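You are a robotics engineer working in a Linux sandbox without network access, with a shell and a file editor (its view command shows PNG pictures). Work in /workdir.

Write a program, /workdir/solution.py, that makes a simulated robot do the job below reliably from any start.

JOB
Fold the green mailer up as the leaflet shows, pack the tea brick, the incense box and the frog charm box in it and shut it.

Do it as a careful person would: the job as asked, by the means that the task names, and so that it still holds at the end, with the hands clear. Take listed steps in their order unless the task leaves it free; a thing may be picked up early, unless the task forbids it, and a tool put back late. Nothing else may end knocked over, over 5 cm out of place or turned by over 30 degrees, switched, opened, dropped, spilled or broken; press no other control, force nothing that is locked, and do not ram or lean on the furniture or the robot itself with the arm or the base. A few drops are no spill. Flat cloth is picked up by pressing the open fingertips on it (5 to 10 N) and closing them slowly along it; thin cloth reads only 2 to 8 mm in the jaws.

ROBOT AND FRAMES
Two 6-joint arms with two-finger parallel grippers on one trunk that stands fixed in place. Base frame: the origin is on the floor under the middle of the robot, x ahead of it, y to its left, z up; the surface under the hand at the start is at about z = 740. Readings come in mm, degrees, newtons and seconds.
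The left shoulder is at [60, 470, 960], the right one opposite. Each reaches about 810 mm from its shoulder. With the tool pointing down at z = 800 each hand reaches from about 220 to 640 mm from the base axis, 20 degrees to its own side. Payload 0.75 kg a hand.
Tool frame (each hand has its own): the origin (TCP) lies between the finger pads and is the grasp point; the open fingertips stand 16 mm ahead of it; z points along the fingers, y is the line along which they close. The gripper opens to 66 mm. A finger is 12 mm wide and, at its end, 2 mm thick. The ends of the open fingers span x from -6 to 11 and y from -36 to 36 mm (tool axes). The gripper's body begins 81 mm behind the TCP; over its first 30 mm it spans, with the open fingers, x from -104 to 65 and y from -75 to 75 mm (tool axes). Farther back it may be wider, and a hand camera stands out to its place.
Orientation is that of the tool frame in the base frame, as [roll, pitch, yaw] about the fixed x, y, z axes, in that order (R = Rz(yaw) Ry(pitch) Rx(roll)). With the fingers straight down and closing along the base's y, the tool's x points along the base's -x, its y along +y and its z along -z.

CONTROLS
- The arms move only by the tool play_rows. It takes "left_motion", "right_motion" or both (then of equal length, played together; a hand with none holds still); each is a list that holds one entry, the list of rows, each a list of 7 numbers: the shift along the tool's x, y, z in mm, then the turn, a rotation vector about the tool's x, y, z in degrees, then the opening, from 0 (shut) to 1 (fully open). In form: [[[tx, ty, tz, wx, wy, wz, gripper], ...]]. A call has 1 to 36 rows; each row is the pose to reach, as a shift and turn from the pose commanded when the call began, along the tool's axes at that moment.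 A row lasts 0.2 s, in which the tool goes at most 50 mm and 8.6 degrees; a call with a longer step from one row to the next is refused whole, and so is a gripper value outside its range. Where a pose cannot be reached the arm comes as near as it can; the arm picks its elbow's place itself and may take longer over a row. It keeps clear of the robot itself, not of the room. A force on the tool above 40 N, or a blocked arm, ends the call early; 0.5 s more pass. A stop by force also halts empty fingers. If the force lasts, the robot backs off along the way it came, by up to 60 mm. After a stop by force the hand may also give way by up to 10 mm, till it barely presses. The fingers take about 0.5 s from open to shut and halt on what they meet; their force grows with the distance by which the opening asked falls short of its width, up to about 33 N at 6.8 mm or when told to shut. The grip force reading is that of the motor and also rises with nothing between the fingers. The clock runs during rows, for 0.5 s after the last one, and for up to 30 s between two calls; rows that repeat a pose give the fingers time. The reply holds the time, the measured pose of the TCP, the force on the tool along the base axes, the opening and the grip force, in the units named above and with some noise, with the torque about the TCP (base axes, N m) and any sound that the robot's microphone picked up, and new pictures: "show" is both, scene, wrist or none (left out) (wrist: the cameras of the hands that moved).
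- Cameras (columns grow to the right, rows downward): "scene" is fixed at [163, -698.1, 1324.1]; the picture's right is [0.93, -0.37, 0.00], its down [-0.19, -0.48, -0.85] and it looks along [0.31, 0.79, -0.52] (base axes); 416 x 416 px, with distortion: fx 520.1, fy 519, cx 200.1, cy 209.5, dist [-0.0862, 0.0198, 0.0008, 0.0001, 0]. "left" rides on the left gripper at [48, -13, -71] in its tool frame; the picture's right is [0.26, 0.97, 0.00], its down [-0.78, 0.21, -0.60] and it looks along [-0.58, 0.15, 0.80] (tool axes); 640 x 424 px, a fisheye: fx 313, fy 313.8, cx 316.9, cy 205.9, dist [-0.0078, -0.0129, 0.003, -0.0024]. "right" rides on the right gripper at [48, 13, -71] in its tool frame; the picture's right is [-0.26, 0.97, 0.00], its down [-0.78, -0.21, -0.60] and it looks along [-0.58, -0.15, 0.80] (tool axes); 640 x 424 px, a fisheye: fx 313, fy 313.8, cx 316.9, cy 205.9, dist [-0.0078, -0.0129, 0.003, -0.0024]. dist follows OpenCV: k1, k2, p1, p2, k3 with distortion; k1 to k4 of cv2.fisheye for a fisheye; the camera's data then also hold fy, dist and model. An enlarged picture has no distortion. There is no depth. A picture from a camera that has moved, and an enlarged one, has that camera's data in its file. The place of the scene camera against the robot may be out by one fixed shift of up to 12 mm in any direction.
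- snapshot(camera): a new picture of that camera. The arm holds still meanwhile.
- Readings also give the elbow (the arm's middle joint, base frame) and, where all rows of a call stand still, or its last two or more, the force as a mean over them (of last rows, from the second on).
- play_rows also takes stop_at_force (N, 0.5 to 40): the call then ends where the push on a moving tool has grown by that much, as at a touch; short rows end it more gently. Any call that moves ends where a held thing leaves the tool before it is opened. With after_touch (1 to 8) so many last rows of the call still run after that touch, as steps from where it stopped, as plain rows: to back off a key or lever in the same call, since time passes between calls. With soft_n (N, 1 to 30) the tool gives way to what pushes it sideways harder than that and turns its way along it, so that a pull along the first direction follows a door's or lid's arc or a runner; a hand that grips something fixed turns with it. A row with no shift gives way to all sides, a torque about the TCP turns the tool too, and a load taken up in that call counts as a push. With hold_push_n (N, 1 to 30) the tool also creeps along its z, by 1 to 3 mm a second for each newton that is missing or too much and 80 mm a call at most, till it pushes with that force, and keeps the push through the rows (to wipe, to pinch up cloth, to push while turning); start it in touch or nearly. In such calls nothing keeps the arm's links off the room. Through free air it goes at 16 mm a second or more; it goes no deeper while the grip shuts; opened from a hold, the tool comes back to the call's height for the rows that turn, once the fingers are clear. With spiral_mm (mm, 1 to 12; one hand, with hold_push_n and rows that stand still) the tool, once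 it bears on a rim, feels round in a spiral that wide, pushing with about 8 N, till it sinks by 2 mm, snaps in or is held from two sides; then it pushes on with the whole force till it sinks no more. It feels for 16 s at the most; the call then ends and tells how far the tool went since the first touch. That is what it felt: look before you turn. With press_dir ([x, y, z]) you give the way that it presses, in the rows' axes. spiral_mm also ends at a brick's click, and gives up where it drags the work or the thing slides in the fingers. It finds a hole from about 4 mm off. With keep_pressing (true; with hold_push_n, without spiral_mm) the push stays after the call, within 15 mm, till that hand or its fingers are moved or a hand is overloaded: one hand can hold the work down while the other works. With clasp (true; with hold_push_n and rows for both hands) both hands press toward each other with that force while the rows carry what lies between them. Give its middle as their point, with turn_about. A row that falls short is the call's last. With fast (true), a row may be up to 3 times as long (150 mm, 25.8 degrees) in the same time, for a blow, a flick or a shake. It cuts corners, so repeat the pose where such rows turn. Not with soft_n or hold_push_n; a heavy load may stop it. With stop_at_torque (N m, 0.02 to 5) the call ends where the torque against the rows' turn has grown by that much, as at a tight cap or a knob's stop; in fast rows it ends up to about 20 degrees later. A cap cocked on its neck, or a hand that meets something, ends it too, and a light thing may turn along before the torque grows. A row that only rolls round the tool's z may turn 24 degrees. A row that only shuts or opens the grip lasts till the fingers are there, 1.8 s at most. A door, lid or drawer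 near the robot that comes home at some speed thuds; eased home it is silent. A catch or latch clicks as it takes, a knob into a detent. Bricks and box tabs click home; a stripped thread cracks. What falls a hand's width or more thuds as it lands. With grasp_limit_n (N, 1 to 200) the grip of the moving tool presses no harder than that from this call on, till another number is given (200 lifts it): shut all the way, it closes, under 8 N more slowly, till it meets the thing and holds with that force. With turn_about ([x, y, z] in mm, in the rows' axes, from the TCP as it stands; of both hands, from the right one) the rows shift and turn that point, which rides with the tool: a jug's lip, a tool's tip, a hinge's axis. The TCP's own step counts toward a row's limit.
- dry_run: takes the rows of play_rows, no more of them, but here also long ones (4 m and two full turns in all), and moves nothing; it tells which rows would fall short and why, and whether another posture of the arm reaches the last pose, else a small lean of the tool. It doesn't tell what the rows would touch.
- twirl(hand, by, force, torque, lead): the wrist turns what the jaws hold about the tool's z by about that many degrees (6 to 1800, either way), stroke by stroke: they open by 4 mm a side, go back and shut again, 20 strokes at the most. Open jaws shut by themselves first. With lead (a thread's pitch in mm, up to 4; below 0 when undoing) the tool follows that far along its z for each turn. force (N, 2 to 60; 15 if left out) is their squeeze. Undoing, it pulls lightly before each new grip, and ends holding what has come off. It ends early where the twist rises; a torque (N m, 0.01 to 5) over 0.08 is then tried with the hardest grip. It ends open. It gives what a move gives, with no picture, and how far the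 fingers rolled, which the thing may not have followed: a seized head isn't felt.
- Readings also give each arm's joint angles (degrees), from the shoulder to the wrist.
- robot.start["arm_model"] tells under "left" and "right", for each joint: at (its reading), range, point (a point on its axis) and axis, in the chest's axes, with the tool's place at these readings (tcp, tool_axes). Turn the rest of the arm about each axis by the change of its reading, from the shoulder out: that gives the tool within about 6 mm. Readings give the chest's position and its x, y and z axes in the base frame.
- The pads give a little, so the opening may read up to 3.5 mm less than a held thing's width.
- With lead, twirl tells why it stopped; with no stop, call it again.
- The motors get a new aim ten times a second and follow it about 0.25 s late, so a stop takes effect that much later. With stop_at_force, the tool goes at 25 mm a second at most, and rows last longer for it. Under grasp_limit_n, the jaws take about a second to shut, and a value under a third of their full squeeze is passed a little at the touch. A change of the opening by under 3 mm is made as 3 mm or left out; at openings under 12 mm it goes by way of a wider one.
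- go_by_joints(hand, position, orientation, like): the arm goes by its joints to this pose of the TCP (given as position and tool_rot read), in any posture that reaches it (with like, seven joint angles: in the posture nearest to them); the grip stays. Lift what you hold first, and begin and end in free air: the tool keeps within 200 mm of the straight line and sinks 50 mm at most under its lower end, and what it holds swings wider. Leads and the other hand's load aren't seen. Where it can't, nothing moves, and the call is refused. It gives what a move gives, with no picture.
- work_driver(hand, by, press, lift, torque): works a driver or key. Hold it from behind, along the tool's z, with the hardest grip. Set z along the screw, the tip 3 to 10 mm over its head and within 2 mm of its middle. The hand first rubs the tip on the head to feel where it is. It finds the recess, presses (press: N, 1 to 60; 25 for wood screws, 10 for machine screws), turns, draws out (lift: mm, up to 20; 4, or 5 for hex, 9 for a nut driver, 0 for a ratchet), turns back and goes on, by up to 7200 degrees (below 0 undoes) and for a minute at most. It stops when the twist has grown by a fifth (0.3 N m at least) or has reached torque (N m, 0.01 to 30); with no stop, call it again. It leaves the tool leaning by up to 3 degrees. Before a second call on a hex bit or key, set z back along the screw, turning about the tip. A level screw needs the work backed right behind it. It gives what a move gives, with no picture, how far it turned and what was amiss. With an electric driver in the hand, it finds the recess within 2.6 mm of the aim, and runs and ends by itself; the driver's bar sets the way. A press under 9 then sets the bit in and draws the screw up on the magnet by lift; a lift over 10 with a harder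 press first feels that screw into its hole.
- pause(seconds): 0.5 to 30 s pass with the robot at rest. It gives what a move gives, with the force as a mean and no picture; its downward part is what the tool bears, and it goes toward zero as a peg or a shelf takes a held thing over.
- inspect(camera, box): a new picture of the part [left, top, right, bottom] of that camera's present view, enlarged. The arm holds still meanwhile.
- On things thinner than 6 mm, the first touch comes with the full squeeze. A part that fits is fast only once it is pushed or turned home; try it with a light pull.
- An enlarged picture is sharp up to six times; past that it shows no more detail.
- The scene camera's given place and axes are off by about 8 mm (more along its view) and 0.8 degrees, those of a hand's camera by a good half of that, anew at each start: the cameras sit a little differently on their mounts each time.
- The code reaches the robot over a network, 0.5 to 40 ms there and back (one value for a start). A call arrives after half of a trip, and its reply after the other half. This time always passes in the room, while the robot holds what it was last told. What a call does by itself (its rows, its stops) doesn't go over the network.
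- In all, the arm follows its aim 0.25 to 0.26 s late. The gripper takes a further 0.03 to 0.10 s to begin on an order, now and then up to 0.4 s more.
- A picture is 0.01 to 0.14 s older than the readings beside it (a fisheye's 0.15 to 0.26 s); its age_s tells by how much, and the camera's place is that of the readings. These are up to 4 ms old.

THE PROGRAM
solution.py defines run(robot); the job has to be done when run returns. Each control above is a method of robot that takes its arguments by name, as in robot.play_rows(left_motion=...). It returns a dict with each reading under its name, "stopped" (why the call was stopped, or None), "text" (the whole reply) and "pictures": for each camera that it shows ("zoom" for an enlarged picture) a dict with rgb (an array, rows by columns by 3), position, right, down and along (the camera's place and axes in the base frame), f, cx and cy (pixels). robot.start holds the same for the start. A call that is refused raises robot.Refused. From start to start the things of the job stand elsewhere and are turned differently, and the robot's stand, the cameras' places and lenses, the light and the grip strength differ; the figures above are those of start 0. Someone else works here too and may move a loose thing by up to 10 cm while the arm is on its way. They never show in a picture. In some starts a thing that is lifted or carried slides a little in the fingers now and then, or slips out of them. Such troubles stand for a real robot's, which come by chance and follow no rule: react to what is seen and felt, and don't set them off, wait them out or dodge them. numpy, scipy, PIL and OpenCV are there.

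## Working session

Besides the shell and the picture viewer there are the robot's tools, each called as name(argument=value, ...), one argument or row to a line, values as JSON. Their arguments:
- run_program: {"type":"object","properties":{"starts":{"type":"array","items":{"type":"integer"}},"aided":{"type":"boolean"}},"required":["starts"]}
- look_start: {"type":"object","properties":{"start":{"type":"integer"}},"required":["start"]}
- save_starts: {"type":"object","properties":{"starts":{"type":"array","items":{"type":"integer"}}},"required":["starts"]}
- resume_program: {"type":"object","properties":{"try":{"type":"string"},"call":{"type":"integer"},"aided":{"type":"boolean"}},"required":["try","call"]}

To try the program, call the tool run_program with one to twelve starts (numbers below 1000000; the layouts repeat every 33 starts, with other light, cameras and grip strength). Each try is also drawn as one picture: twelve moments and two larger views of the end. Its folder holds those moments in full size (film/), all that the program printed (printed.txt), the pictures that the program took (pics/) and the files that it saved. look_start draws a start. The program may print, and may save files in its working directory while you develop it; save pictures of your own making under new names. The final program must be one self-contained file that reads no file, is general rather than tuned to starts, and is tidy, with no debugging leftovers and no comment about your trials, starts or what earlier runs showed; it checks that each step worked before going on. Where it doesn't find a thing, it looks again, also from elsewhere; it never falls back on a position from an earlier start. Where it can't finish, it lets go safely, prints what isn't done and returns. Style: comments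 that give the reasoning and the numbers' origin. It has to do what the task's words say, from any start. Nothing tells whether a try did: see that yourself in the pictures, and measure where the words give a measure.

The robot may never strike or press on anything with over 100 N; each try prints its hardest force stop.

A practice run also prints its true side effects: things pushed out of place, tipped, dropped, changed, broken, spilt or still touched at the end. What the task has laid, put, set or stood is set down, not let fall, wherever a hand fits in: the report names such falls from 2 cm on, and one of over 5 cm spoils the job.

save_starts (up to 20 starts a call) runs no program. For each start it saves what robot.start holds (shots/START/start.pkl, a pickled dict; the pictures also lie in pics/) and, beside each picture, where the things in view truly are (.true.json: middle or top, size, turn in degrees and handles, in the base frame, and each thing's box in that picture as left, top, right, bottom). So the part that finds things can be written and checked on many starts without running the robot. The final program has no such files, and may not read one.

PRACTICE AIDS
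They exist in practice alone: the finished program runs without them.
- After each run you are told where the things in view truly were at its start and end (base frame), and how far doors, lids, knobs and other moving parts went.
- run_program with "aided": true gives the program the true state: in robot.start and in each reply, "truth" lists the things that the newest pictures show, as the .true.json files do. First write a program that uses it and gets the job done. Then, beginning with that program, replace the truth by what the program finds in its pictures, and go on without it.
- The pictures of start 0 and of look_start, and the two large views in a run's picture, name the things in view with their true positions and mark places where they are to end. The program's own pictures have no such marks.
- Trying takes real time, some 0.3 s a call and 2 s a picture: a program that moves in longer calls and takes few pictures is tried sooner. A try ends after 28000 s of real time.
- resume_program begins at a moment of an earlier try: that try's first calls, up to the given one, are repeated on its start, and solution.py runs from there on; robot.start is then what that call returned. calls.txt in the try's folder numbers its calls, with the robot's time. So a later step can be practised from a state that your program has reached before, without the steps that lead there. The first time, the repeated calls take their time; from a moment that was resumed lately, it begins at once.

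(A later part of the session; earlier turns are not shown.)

View /workdir/tmp/s.png

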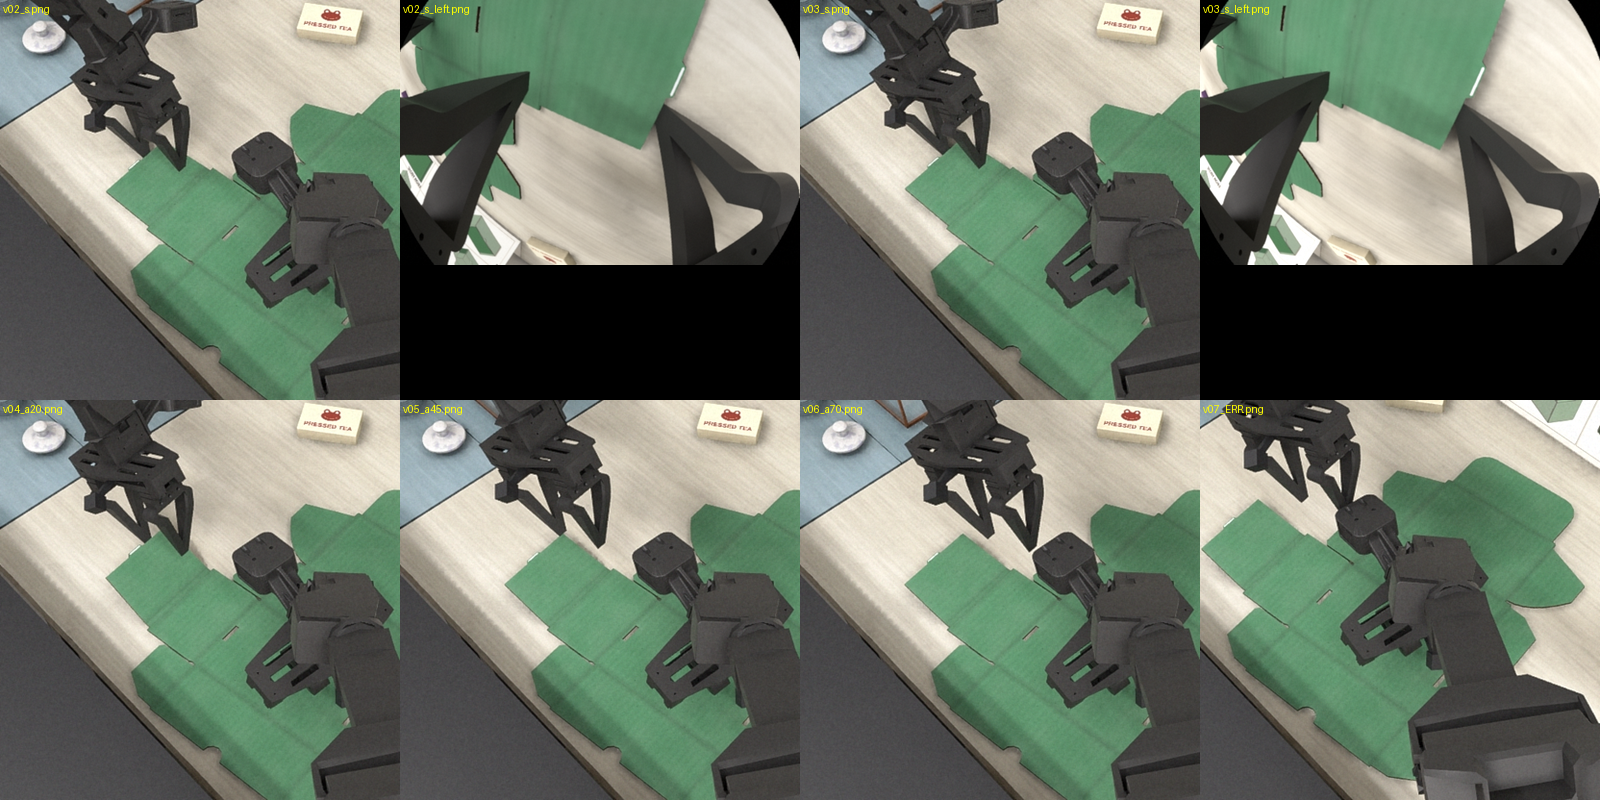

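```bash
cd /workdir/dev; cat > e6.py <<'EOF'
def run(robot):
    b=Bot(robot,14)
    try:
        b.home()
        b.swing(left=((0,400,250),tool(0,0,0),1),right=((-50,-450,250),tool(0,0,0),1))
        b.look('bg',at=(40,0,0),mm=250); at=(60,60,130); b.look('bg2',at=at,mm=150)
        b.swing(left=((130,-20,130),tool(-43,88,0),1)); a=b.A['left']; q=a.qd.copy()
        for g in(1,0):
          for r in (range(-170,171,20) if g else range(170,-171,-20)):
            q[5]=r; n=int(abs(a.qd[5]-r)/7)+2
            b.play({'left':[(a.qd+(q-a.qd)*k/n,g) for k in range(1,n+1)]+[(q.copy(),g)]*2})
            P=b.c+b.M@V(*at); sc=b.scene; uv=project(sc,P)[0]; rr=150*sc['f']/np.linalg.norm(P-sc['position'])
            b.call('inspect',f'hull{g}',camera='scene',box=[int(x) for x in(uv[0]-rr,uv[1]-rr,uv[0]+rr,uv[1]+rr)])
    finally: b.save()
EOF
./mk.sh kin.py ctl.py e6.py
```

```text
(no output)
```

run_program(
  starts=[14],
  aided=true,
)

```text
start 14: the program ran to its end; ended at 79 s after 78 calls; force stops 0; side effects: none; picture: runs/010_start14/film.png
truly, at the start (base frame, mm): green mailer middle [336.0, 28.0, 741.0], turned -83.0 degrees; tea brick middle [613.0, 257.0, 748.0], turned -56.0 degrees; green mailer inside top [340.0, 29.0, 743.0], turned -83.0 degrees; incense box middle [611.0, -247.0, 748.0], turned 165.0 degrees; frog charm box middle [409.0, -309.0, 748.0], turned 163.0 degrees; green mailer left outer wall middle [320.0, 149.0, 741.0], turned to -0.0 degrees (shut 90.0, open 0.0); green mailer left wall top middle [316.0, 186.0, 741.0], turned to -0.0 degrees (shut 90.0, open 0.0); green mailer left back ear middle [404.0, 145.0, 741.0], turned to 0.0 degrees (shut 90.0, open 0.0); green mailer left inner wall middle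 [311.0, 221.0, 741.0], turned to -0.0 degrees (shut 90.0, open 0.0); green mailer left front ear middle [240.0, 124.0, 741.0], turned to -0.0 degrees (shut 90.0, open 0.0); green mailer back wall middle [420.0, 39.0, 741.0], turned to -0.0 degrees (shut 90.0, open 0.0); green mailer front wall middle [253.0, 17.0, 741.0], turned to 0.0 degrees (shut 90.0, open 0.0); green mailer left lid wing middle [487.0, 150.0, 741.0], turned to 0.0 degrees (shut 90.0, open 0.0); green mailer right inner wall middle [361.0, -165.0, 741.0], turned to -0.0 degrees (shut 90.0, open 0.0); green mailer right wall top middle [357.0, -129.0, 741.0], turned to -0.0 degrees (shut 90.0, open 0.0); green mailer lid middle [501.0, 50.0, 741.0], turned to -0.0 degrees (shut 90.0, open 0.0)
truly, at the end (base frame, mm): green mailer middle [336.0, 28.0, 741.0], turned -83.0 degrees; tea brick middle [613.0, 257.0, 748.0], turned -56.0 degrees; green mailer inside top [340.0, 29.0, 743.0], turned -83.0 degrees; incense box middle [611.0, -247.0, 748.0], turned 165.0 degrees; frog charm box middle [409.0, -309.0, 748.0], turned 163.0 degrees; green mailer back wall middle [420.0, 39.0, 741.0], turned to -0.0 degrees (shut 90.0, open 0.0); green mailer lid middle [501.0, 50.0, 741.0], turned to -0.0 degrees (shut 90.0, open 0.0); green mailer right back ear middle [432.0, -68.0, 741.0], turned to 0.0 degrees (shut 90.0, open 0.0); green mailer right lid wing middle [514.0, -51.0, 741.0], turned to 0.0 degrees (shut 90.0, open 0.0); green mailer left back ear middle [404.0, 145.0, 741.0], turned to 0.0 degrees (shut 90.0, open 0.0); green mailer left lid wing middle [487.0, 150.0, 741.0], turned to 0.0 degrees (shut 90.0, open 0.0); green mailer tuck flap middle [579.0, 60.0, 741.0], turned to -0.0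 degrees (shut 90.0, open 0.0); green mailer right outer wall middle [352.0, -93.0, 741.0], turned to -0.0 degrees (shut 90.0, open 0.0); green mailer left outer wall middle [320.0, 149.0, 741.0], turned to -0.0 degrees (shut 90.0, open 0.0); green mailer right wall top middle [357.0, -129.0, 741.0], turned to -0.0 degrees (shut 90.0, open 0.0); green mailer front wall middle [253.0, 17.0, 741.0], turned to 0.0 degrees (shut 90.0, open 0.0)
truly, parts that move: green mailer left outer wall turns from 90 (shut) to 0 (open) degrees: -0 at the start, -0 to -0 on the way, -0 at the end; green mailer left wall top turns from 90 (shut) to 0 (open) degrees: -0 at the start, -0 to -0 on the way, -0 at the end; green mailer left back ear turns from 90 (shut) to 0 (open) degrees: 0 at the start, 0 to 0 on the way, 0 at the end; green mailer left inner wall turns from 90 (shut) to 0 (open) degrees: -0 at the start, -0 to -0 on the way, -0 at the end; green mailer left front ear turns from 90 (shut) to 0 (open) degrees: -0 at the start, -0 to -0 on the way, -0 at the end; green mailer back wall turns from 90 (shut) to 0 (open) degrees: -0 at the start, -0 to -0 on the way, -0 at the end; green mailer front wall turns from 90 (shut) to 0 (open) degrees: 0 at the start, 0 to 0 on the way, 0 at the end; green mailer left lid wing turns from 90 (shut) to 0 (open) degrees: 0 at the start, 0 to 0 on the way, 0 at the end
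bg L [  1.  398.  250.3] [ 4.7 -0.7  1.6] R [ -51.6 -450.4  248.9] m [336.  28. 741.] -83.0 0 | 
bg2 L [  1.  398.  250.3] [ 4.7 -0.7  1.6] R [ -51.6 -450.4  248.9] m [336.  28. 741.] -83.0 0 |
```

```bash
cd /workdir; cat > tmp/hull.py <<'EOF'
exec(open('/workdir/dev/env.py').read())
import glob
L=load(sorted(glob.glob('runs/*_start14'))[-1][5:]); c=V(336,28,740); M=rz(7.3)
bg=[d for d in L if d['tag']=='bg'][0]['pictures']['zoom']
x,n,e,sd=fit_cam(bg,c,M); print(x,n,e,sd)
ims=[]
for g in(1,0):
    X,Y,Z=np.meshgrid(np.arange(-130,90,1.5),np.arange(-100,100,1.5),np.arange(-215,25,1.5),indexing='ij'); P=np.c_[X.ravel(),Y.ravel(),Z.ravel()].astype(np.float32)
    miss=np.zeros(len(P),np.int8)
    for d in L:
        if d['tag']!=f'hull{g}': continue
        pic=moved(d['pictures']['zoom'],x); p,R=d['arm']['left']['pose']; f=cv2.GaussianBlur(pic['rgb'].astype(np.float32),(0,0),.7)
        m=((f.max(2)<125)&(greenness(pic['rgb'])<0.18)).astype(np.uint8)
        i=np.where(miss<3)[0]; uv=np.round(project(pic,P[i]@R.T+p)).astype(int); ins=(uv>=0).all(1)&(uv<416).all(1)
        miss[i[ins]]+=1-m[uv[ins,1],uv[ins,0]].astype(np.int8)
    occ=(miss<3).reshape(X.shape); np.save(f'tmp/hull{g}.npy',P[miss<3])
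    for axis,(lo,hi) in((1,(-130,90)),(0,(-100,100))):
        im=(255-occ.any(axis).T[::-1]*150).astype(np.uint8); im=cv2.cvtColor(cv2.resize(im,None,fx=3,fy=3,interpolation=0),cv2.COLOR_GRAY2RGB)[::-1].copy()
        for u in range(-120,100,20):
            if lo<=u<hi: cv2.line(im,((u-lo)*2,0),((u-lo)*2,999),(255,0,0) if u==0 else (120,180,255),1); cv2.putText(im,str(u),((u-lo)*2,475),0,.35,(0,0,0))
        for z in range(-200,25,20): cv2.line(im,(0,(z+215)*2),(999,(z+215)*2),(255,0,0) if z==0 else (120,180,255),1); cv2.putText(im,str(z),(0,(z+215)*2),0,.35,(0,0,0))
        ims.append(im)
    Q=P[miss<3]
    for z in(14,10,4,-5,-14,-20,-29,-41,-50,-62,-71,-80):
        s=Q[(np.abs(Q[:,2]-z)<.8)&(Q[:,0]>-45)&(Q[:,0]<36)]
        if len(s): print(g,z,'x',s[:,0].min(),s[:,0].max(),'y',s[:,1].min(),s[:,1].max(),end=' | ')
    print()
Image.fromarray(np.hstack(ims)).save('tmp/s.png')
EOF
python3 tmp/hull.py
```

```text
[ 5.3 -1.7  2.6 -0.1  0.8 -0.6] 511 0.14439561276119062 [1.2 1.6 1.5 0.1 0.1 0. ]
1 14 x 0.5 6.5 y -35.5 36.5 | 1 10 x -2.5 8.0 y -38.5 38.0 | 1 4 x -5.5 11.0 y -41.5 42.5 | 1 -5 x -10.0 14.0 y -46.0 47.0 | 1 -14 x -14.5 15.5 y -50.5 50.0 | 1 -20 x -17.5 17.0 y -52.0 53.0 | 1 -29 x -22.0 20.0 y -56.5 56.0 | 1 -41 x -26.5 26.0 y -59.5 59.0 | 1 -50 x -31.0 32.0 y -59.5 60.5 | 1 -62 x -22.0 23.0 y -64.0 63.5 | 1 -71 x -22.0 23.0 y -64.0 63.5 | 1 -80 x -34.0 35.0 y -79.0 78.5 | 
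0 14 x 0.5 6.5 y -1.0 0.5 | 0 10 x -2.5 8.0 y -4.0 3.5 | 0 4 x -7.0 11.0 y -7.0 8.0 | 0 -5 x -10.0 14.0 y -11.5 11.0 | 0 -14 x -14.5 17.0 y -16.0 15.5 | 0 -20 x -17.5 18.5 y -19.0 17.0 | 0 -29 x -22.0 21.5 y -22.0 23.0 | 0 -41 x -28.0 29.0 y -25.0 24.5 | 0 -50 x -31.0 32.0 y -26.5 26.0 | 0 -62 x -23.5 24.5 y -31.0 30.5 | 0 -71 x -28.0 29.0 y -31.0 30.5 | 0 -80 x -34.0 35.0 y -79.0 78.5 | 
```

View /workdir/tmp/s.png

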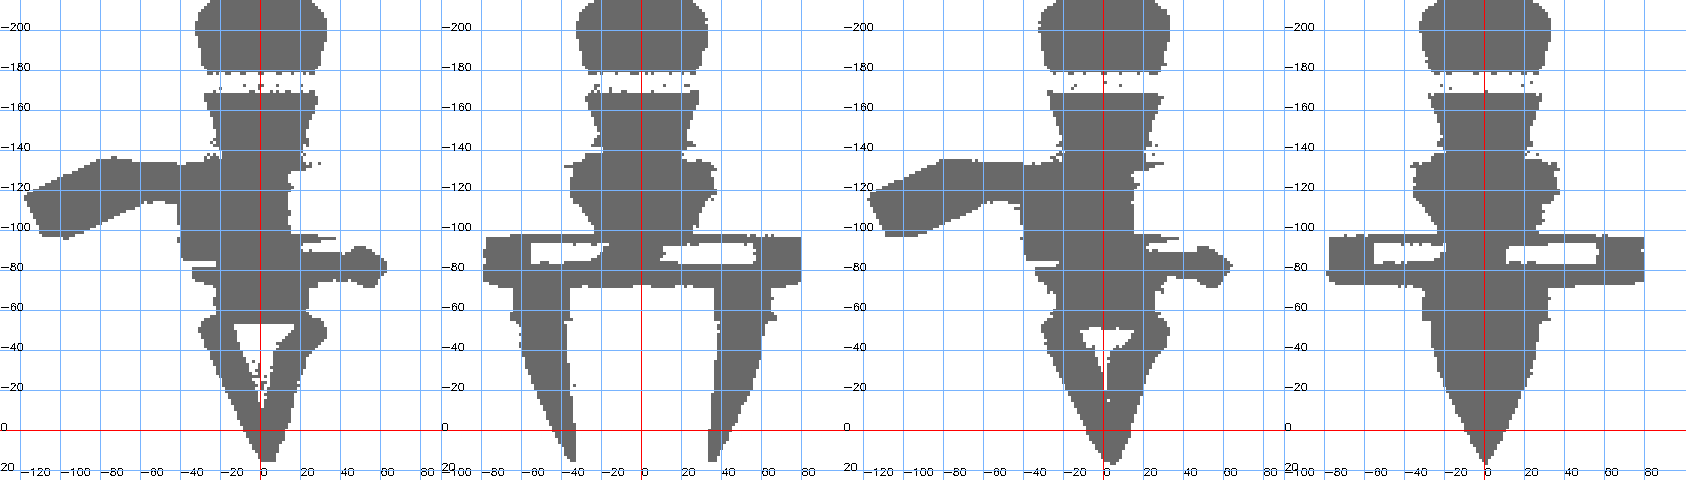

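```bash
cd /workdir
cat > tmp/map.py <<'EOF'
exec(open('/workdir/dev/env.py').read())
S=0.28; X,Y=np.meshgrid(np.arange(850,50,-1/S),np.arange(650,-600,-1/S),indexing='ij'); P=np.c_[X.ravel(),Y.ravel(),np.full(X.size,740)]
ims=[]
for s in range(33):
    pic=pickle.load(open(f'shots/{s}/start.pkl','rb'))['pictures']['scene']; uv=project(pic,P).astype(np.float32)
    im=cv2.remap(pic['rgb'],uv[:,0].reshape(X.shape),uv[:,1].reshape(X.shape),cv2.INTER_LINEAR)
    for x in(200,400,600): cv2.line(im,(0,int((850-x)*S)),(999,int((850-x)*S)),(255,0,0),1)
    for y in(-400,0,400): cv2.line(im,(int((650-y)*S),0),(int((650-y)*S),999),(255,0,0),1)
    cv2.putText(im,str(s),(3,15),0,.5,(255,255,0),2); ims.append(im)
ims+=[ims[0]*0]*2
Image.fromarray(np.vstack([np.hstack(ims[i:i+5]) for i in range(0,35,5)])).save('tmp/s.png')
EOF
python3 tmp/map.py
```

```text
(no output)
```

View /workdir/tmp/s.png

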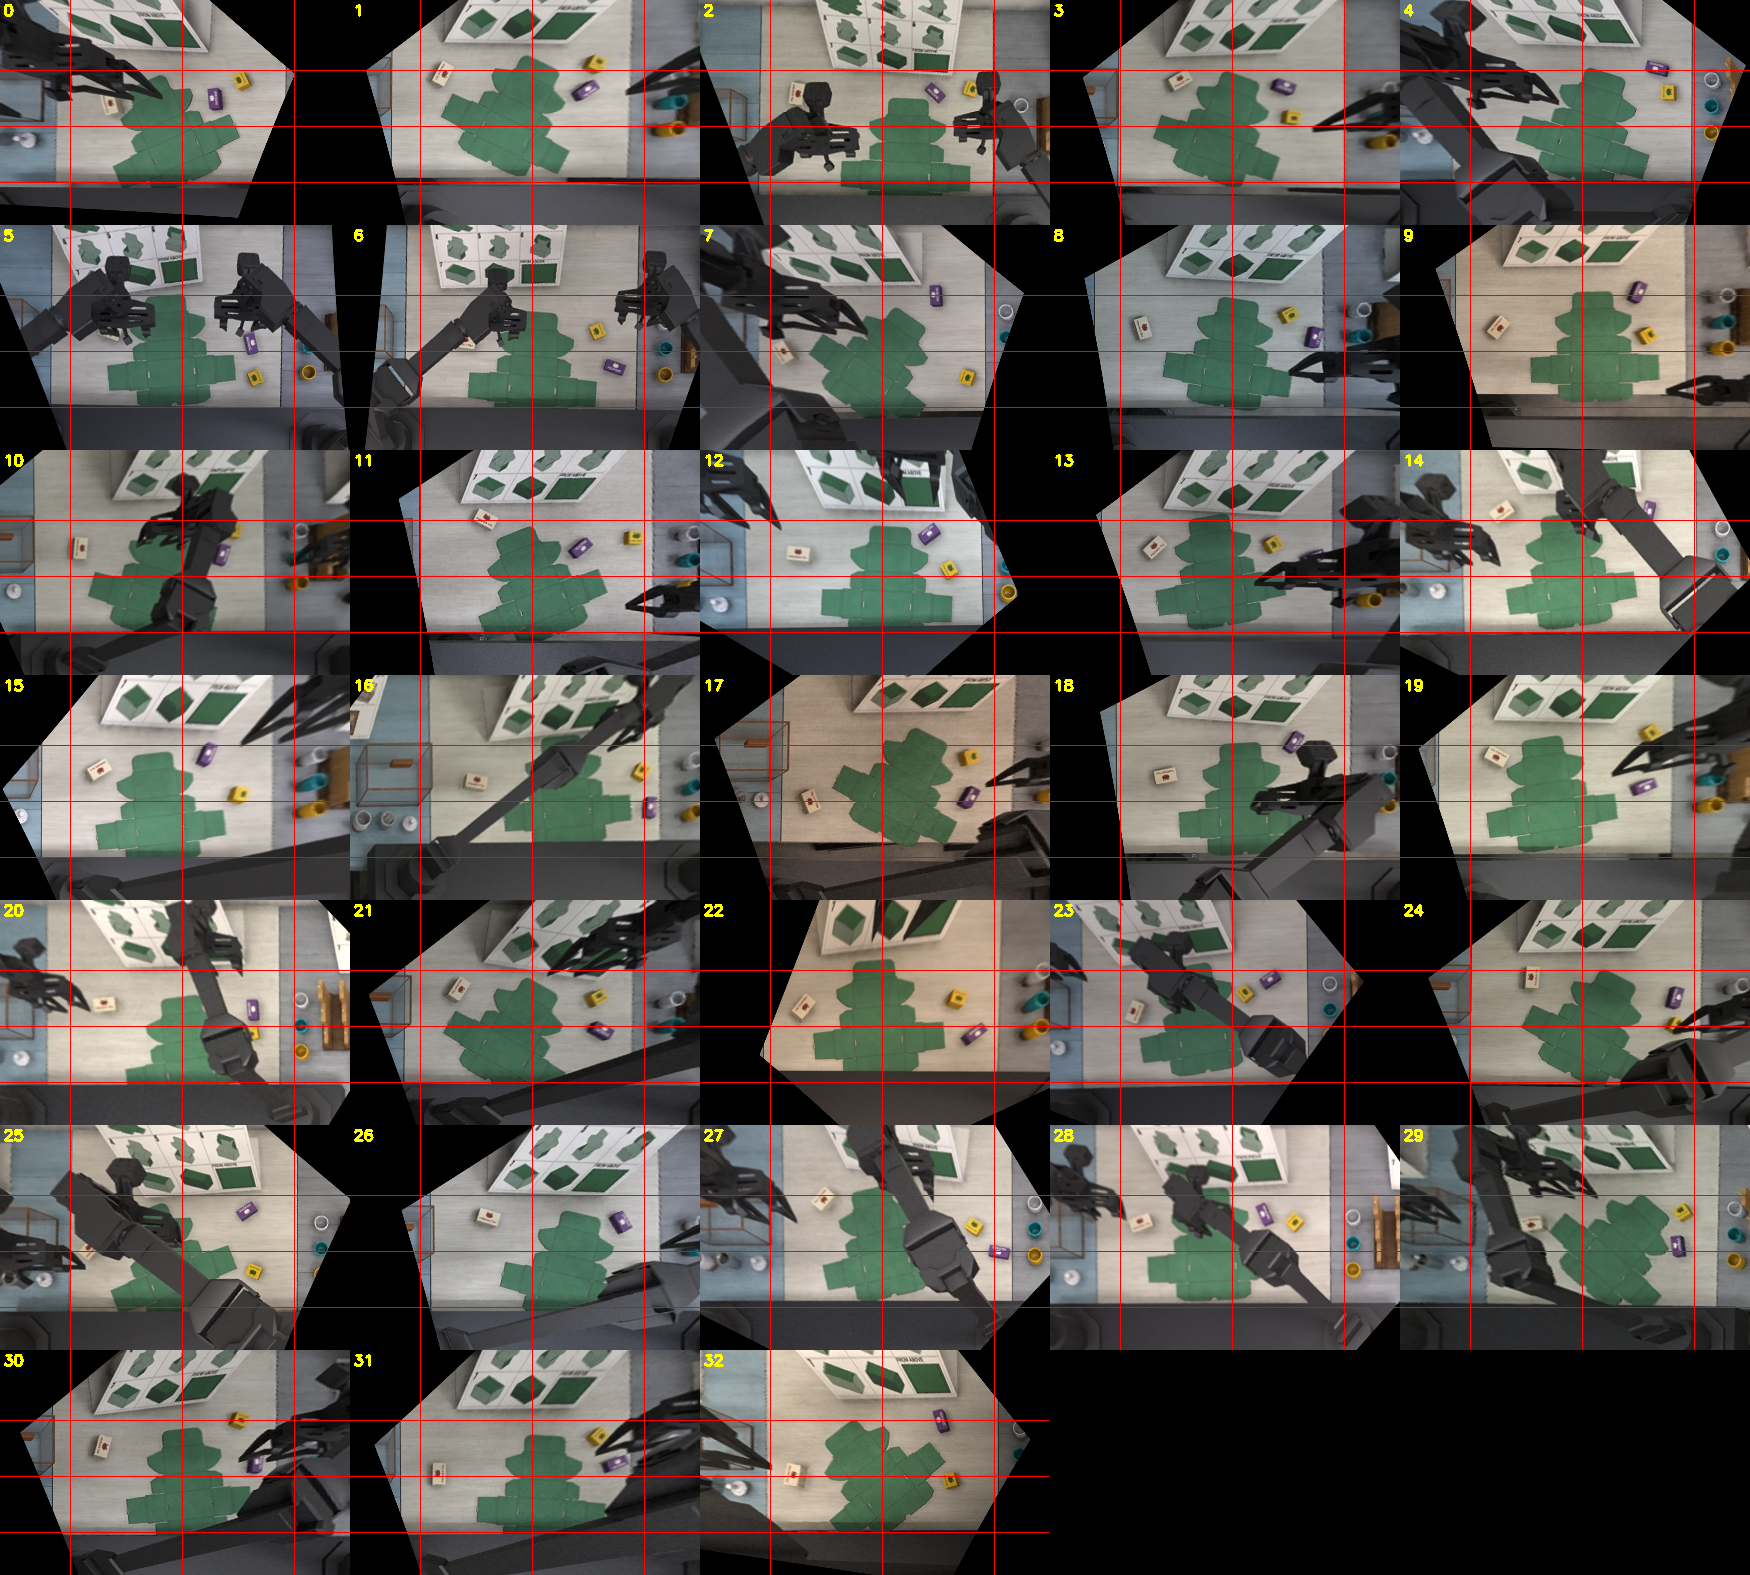

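```bash
cd /workdir/dev; cat > clear.py <<'EOF'
from scipy.spatial import cKDTree
def _box(x0,x1,y0,y1,z0,z1,s=9):
    g=[np.linspace(a,b,max(2,int((b-a)/s)+1)) for a,b in((x0,x1),(y0,y1),(z0,z1))]
    P=np.stack(np.meshgrid(*g,indexing='ij'),-1).reshape(-1,3)
    return P[((P==[x0,y0,z0])|(P==[x1,y1,z1])).any(1)]
_BODY=np.vstack([_box(-30,30,-79,79,-98,-72),_box(-42,35,-36,36,-135,-72),_box(-118,-75,-23,23,-130,-97),_box(-85,-40,-20,20,-136,-110),_box(-30,30,-30,30,-230,-135)])
_F=[(16,.5,6.5,1.5),(10,-2.5,8,4.5),(4,-6,11,8),(-5,-10,14,12),(-14,-14.5,16,16.5),(-22,-18,18,19.5),(-29,-22,21,23),(-41,-27,28,26),(-50,-31,32,27),(-62,-23,24,31),(-71,-23,24,31)]
_FING=np.array([(x,y,z) for z,a,b,t in _F for x in np.linspace(a,b,4) for y in np.linspace(0,t,3)])
def hand_points(h,g):
    s=1 if h=='left' else -1; F=_FING+[0,33*g,0]
    return np.vstack([F,F*[1,-1,1],_BODY,_box(35,63,-13*s-11,-13*s+11,-92,-70)])
def hand_gap(poses):
    P=[hand_points(h,g)@R.T+p for h,(p,R,g) in poses.items()]
    return cKDTree(P[0]).query(P[1],distance_upper_bound=80)[0].min()
def deck_gap(P):
    d=np.maximum(np.c_[P[:,0]-175,np.maximum(P[:,2]-855,815-P[:,2])],0); return np.hypot(*d.T).min()
EOF
python3 - <<'EOF'
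s=open('ctl.py').read()
s=s.replace("        rows={h:[] for h in C}; prev","""        gp=dk=99
        for i in range(n):
            S={h:(*a.pose(Q[h][min(i,len(Q[h])-1)][0] if h in Q else a.qd),C[h][i][1] if h in C else a.grip) for h,a in s.A.items()}
            gp=min(gp,hand_gap(S)); dk=min(dk,*[deck_gap(hand_points(h,g)@R.T+p) for h,(p,R,g) in S.items()])
        if gp<15 or dk<10: print('CLOSE',tag,s.n,'hands %.0f deck %.0f'%(gp,dk))
        if gp<6: raise RuntimeError('hands would meet')
        rows={h:[] for h in C}; prev""")
s=s.replace("def lower(","""def about(pose,point,axis,a):
    p,R,g=pose; Q=rv(np.array(axis,float)*a); return (Q@(p-np.array(point))+point,Q@R,g)
def shift(pose,d): return (pose[0]+np.array(d,float),pose[1],pose[2])
def lower(""")
s=s.replace("def finger(p,R,side,g=1):","def shut(p,R,g=0): return (np.asarray(p,float)-3.5*R[:,0],R,g)\ndef finger(p,R,side,g=1):")
s=s.replace("-R[:,1]*side*(33*g+1),R,g)","-R[:,1]*side*33*g-3.5*R[:,0],R,g)")
open('ctl.py','w').write(s)
EOF
cat > e7.py <<'EOF'
def run(robot):
    b=Bot(robot,14)
    try:
        b.home(); at=(80,40,60)
        Rh=tool(90,25,0); Rs=tool(-90,25,90)
        b.swing(left=lower((172,146,60),Rs),right=shut((0,-70,60),Rh,1))
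        b.go(left=lower((172,144,12),Rs),right=shut((0,-70,12),Rh,1),v=8)
        b.go(left=lower((172,142,3),Rs),right=shut((0,-70,5),Rh,1),v=3); b.press('right',(0,0,-15)); b.look('down',cams=['left','right'],at=at)
        P=lower((172,131.5,2.5),Rs); b.go(left=P,v=2); b.look('in',at=at)
        H=((50.5,0,1.5),(0,-1,0))
        for a0,a1 in((0,8),(8,20),(20,40)):
            b.go(left=[about(P,*H,a) for a in np.arange(a0+2,a1+1,2)]); b.look(f'a{a1}',at=at,cams=['right'] if a1==20 else [])
        b.go(left=shift(about(P,*H,40),(0,30,0)),v=4); b.look('free',at=at)
        b.call('pause',seconds=10); b.look('wait',at=at); b.mark('a')
    finally: b.save()
EOF
./mk.sh kin.py clear.py ctl.py e7.py
```

```text
(no output)
```

run_program(
  starts=[14],
  aided=true,
)

```text
start 14: the program crashed; ended at 23 s after 20 calls; force stops 0; side effects: post box is still touched; picture: runs/011_start14/film.png
truly, at the start (base frame, mm): green mailer middle [336.0, 28.0, 741.0], turned -83.0 degrees; tea brick middle [613.0, 257.0, 748.0], turned -56.0 degrees; green mailer inside top [340.0, 29.0, 743.0], turned -83.0 degrees; incense box middle [611.0, -247.0, 748.0], turned 165.0 degrees; frog charm box middle [409.0, -309.0, 748.0], turned 163.0 degrees; green mailer left outer wall middle [320.0, 149.0, 741.0], turned to -0.0 degrees (shut 90.0, open 0.0); green mailer left wall top middle [316.0, 186.0, 741.0], turned to -0.0 degrees (shut 90.0, open 0.0); green mailer left back ear middle [404.0, 145.0, 741.0], turned to 0.0 degrees (shut 90.0, open 0.0); green mailer left inner wall middle [311.0, 221.0, 741.0], turned to -0.0 degrees (shut 90.0, open 0.0); green mailer left front ear middle [240.0, 124.0, 741.0], turned to -0.0 degrees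 (shut 90.0, open 0.0); green mailer back wall middle [420.0, 39.0, 741.0], turned to -0.0 degrees (shut 90.0, open 0.0); green mailer front wall middle [253.0, 17.0, 741.0], turned to 0.0 degrees (shut 90.0, open 0.0); green mailer left lid wing middle [487.0, 150.0, 741.0], turned to 0.0 degrees (shut 90.0, open 0.0); green mailer right inner wall middle [361.0, -165.0, 741.0], turned to -0.0 degrees (shut 90.0, open 0.0); green mailer right wall top middle [357.0, -129.0, 741.0], turned to -0.0 degrees (shut 90.0, open 0.0); green mailer lid middle [501.0, 50.0, 741.0], turned to -0.0 degrees (shut 90.0, open 0.0)
truly, at the end (base frame, mm): green mailer middle [336.0, 28.0, 741.0], turned -83.0 degrees; tea brick middle [613.0, 257.0, 748.0], turned -56.0 degrees; green mailer inside top [340.0, 29.0, 743.0], turned -83.0 degrees; incense box middle [611.0, -247.0, 748.0], turned 165.0 degrees; frog charm box middle [409.0, -309.0, 748.0], turned 163.0 degrees; green mailer right outer wall middle [352.0, -93.0, 742.0], turned to 0.0 degrees (shut 90.0, open 0.0); green mailer right wall top middle [357.0, -129.0, 742.0], turned to -0.0 degrees (shut 90.0, open 0.0); green mailer right front ear middle [268.0, -89.0, 742.0], turned to 0.0 degrees (shut 90.0, open 0.0); green mailer left back ear middle [404.0, 145.0, 742.0], turned to 0.0 degrees (shut 90.0, open 0.0); green mailer right back ear middle [432.0, -67.0, 742.0], turned to 0.0 degrees (shut 90.0, open 0.0); green mailer left lid wing middle [488.0, 150.0, 742.0], turned to 1.2 degrees (shut 90.0, open 0.0); green mailer front wall middle [253.0, 18.0, 742.0], turned to 0.0 degrees (shut 90.0, open 0.0); green mailer back wall middle [420.0, 39.0, 742.0], turned to 0.0 degrees (shut 90.0, open 0.0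); green mailer right inner wall middle [361.0, -165.0, 742.0], turned to -0.0 degrees (shut 90.0, open 0.0); green mailer lid middle [501.0, 50.0, 742.0], turned to -0.0 degrees (shut 90.0, open 0.0); green mailer left outer wall middle [320.0, 149.0, 742.0], turned to -0.0 degrees (shut 90.0, open 0.0)
truly, parts that move: green mailer left outer wall turns from 90 (shut) to 0 (open) degrees: -0 at the start, -0 to -0 on the way, -0 at the end; green mailer left wall top turns from 90 (shut) to 0 (open) degrees: -0 at the start, -0 to -0 on the way, -0 at the end; green mailer left back ear turns from 90 (shut) to 0 (open) degrees: 0 at the start, 0 to 0 on the way, 0 at the end; green mailer left inner wall turns from 90 (shut) to 0 (open) degrees: -0 at the start, -0 to -0 on the way, -0 at the end; green mailer left front ear turns from 90 (shut) to 0 (open) degrees: -0 at the start, -0 to -0 on the way, -0 at the end; green mailer back wall turns from 90 (shut) to 0 (open) degrees: -0 at the start, -0 to -0 on the way, 0 at the end; green mailer front wall turns from 90 (shut) to 0 (open) degrees: 0 at the start, 0 to 0 on the way, 0 at the end; green mailer left lid wing turns from 90 (shut) to 0 (open) degrees: 0 at the start, 0 to 1.2 on the way, 1.2 at the end
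down L [167.9 113.2  17.5] [-7.1  5.2  7.4] R [ -1.5 -67.2   5.7] m [336.  28. 741.] -83.0 0 | 
in L [170.6 108.5  16.3] [-9.9 10.1  9.9] R [ -1.5 -67.2   5.7] m [336.  28. 741.] -83.0 0 | 
a8 L [164.4 102.7  30.8] [ 6.3 -2.5 -2.9] R [ -1.5 -67.2   5.7] m [336.  28. 741.] -83.0 0 | llw=1
a20 L [153.8 100.6  54.3] [ 6.  -3.8 -2.4] R [ -1.5 -67.2   5.7] m [336.  28. 741.] -83.0 0 | llw=1
!  19 ["left hand out of reach, approached as far as the arm can: row 6 (row 6: the arm can't take that pose from this posture; short by 7.0 mm and 1.0 degrees)"]
ERR L [135.1  98.   68.8] [ 5.3 -3.6 -2.6] R [ -1.5 -67.2   5.7] m [336.  28. 741.] -83.0 0 | llw=1
Traceback (most recent call last):
  File "solution.py", line 290, in run
    b.go(left=[about(P,*H,a) for a in np.arange(a0+2,a1+1,2)]); b.look(f'a{a1}',at=at,cams=['right'] if a1==20 else [])
    ~~~~^^^^^^^^^^^^^^^^^^^^^^^^^^^^^^^^^^^^^^^^^^^^^^^^^^^^^^
  File "solution.py", line 239, in go
    return s.play(Q,tag,**kw)
           ~~~~~~^^^^^^^^^^^^
  File "solution.py", line 223, in play
    if r['stopped'] or 'short' in r['text']: s.look('ERR'); raise RuntimeError(str(r['stopped']))
                                                            ^^^^^^^^^^^^^^^^^^^^^^^^^^^^^^^^^^^^^
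RuntimeError: None
```

```bash
cd /workdir; dev/v.sh 4 400 'v0[1-6]*.png'
```

```text
(no output)
```

View /workdir/tmp/s.png

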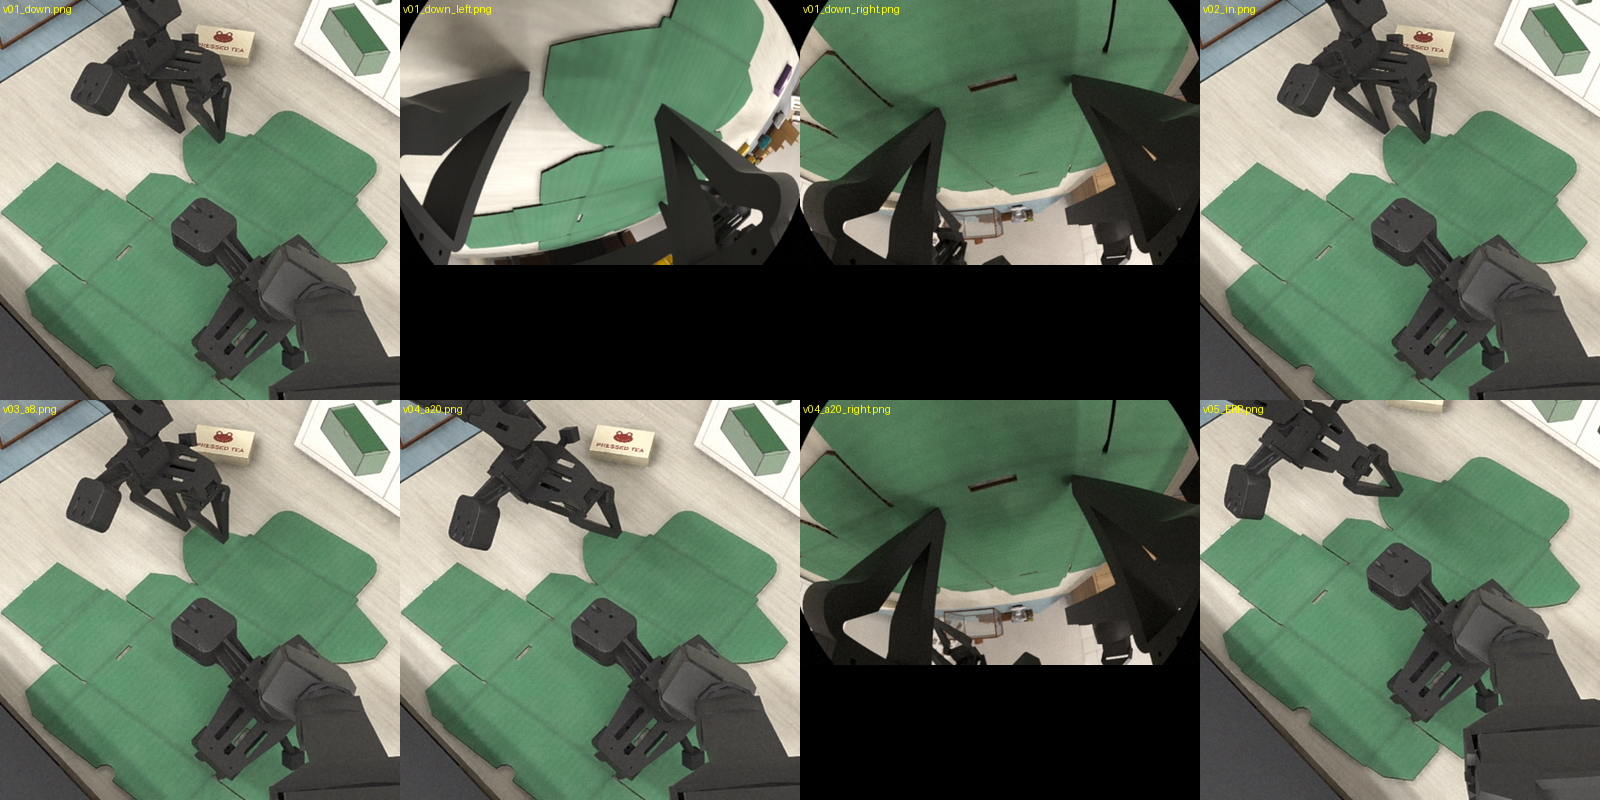

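```bash
cd /workdir; cat > tmp/deck.py <<'EOF'
exec(open('/workdir/dev/env.py').read())
# strips across the deck's front edge: for each view the ray angle at which the picture turns from table/floor to deck
ims=[]
O=pickle.load(open('tmp/cal.pkl','rb'))
views=[pickle.load(open(f'shots/{s}/start.pkl','rb'))['pictures']['scene'] for s in(1,9,8,22,12)]
views+=[moved(d[1],d[2]) for d in O['006_start9','left'][0] if d[1]['along'][0]<-.1][:3]
for pic in views:
    im=cv2.resize(pic['rgb'],None,fx=1,fy=1); im=np.clip((im/255.)**.6*255,0,255).astype(np.uint8)
    Y=np.arange(-500,500,25.)
    for (x,z),col in(((175,833),(255,0,0)),((175,818),(0,255,255))):
        im=draw(pic,np.c_[Y*0+x,Y,Y*0+z],col,im)
    ims.append(cv2.resize(im,(int(im.shape[1]*416/im.shape[0]),416)))
a=np.hstack(ims[:4]); b=np.hstack(ims[4:7]); w=max(a.shape[1],b.shape[1])
Image.fromarray(np.vstack([np.pad(x,((0,0),(0,w-x.shape[1]),(0,0))) for x in(a,b)])).save('tmp/s.png')
EOF
python3 tmp/deck.py
```

```text
(no output)
```

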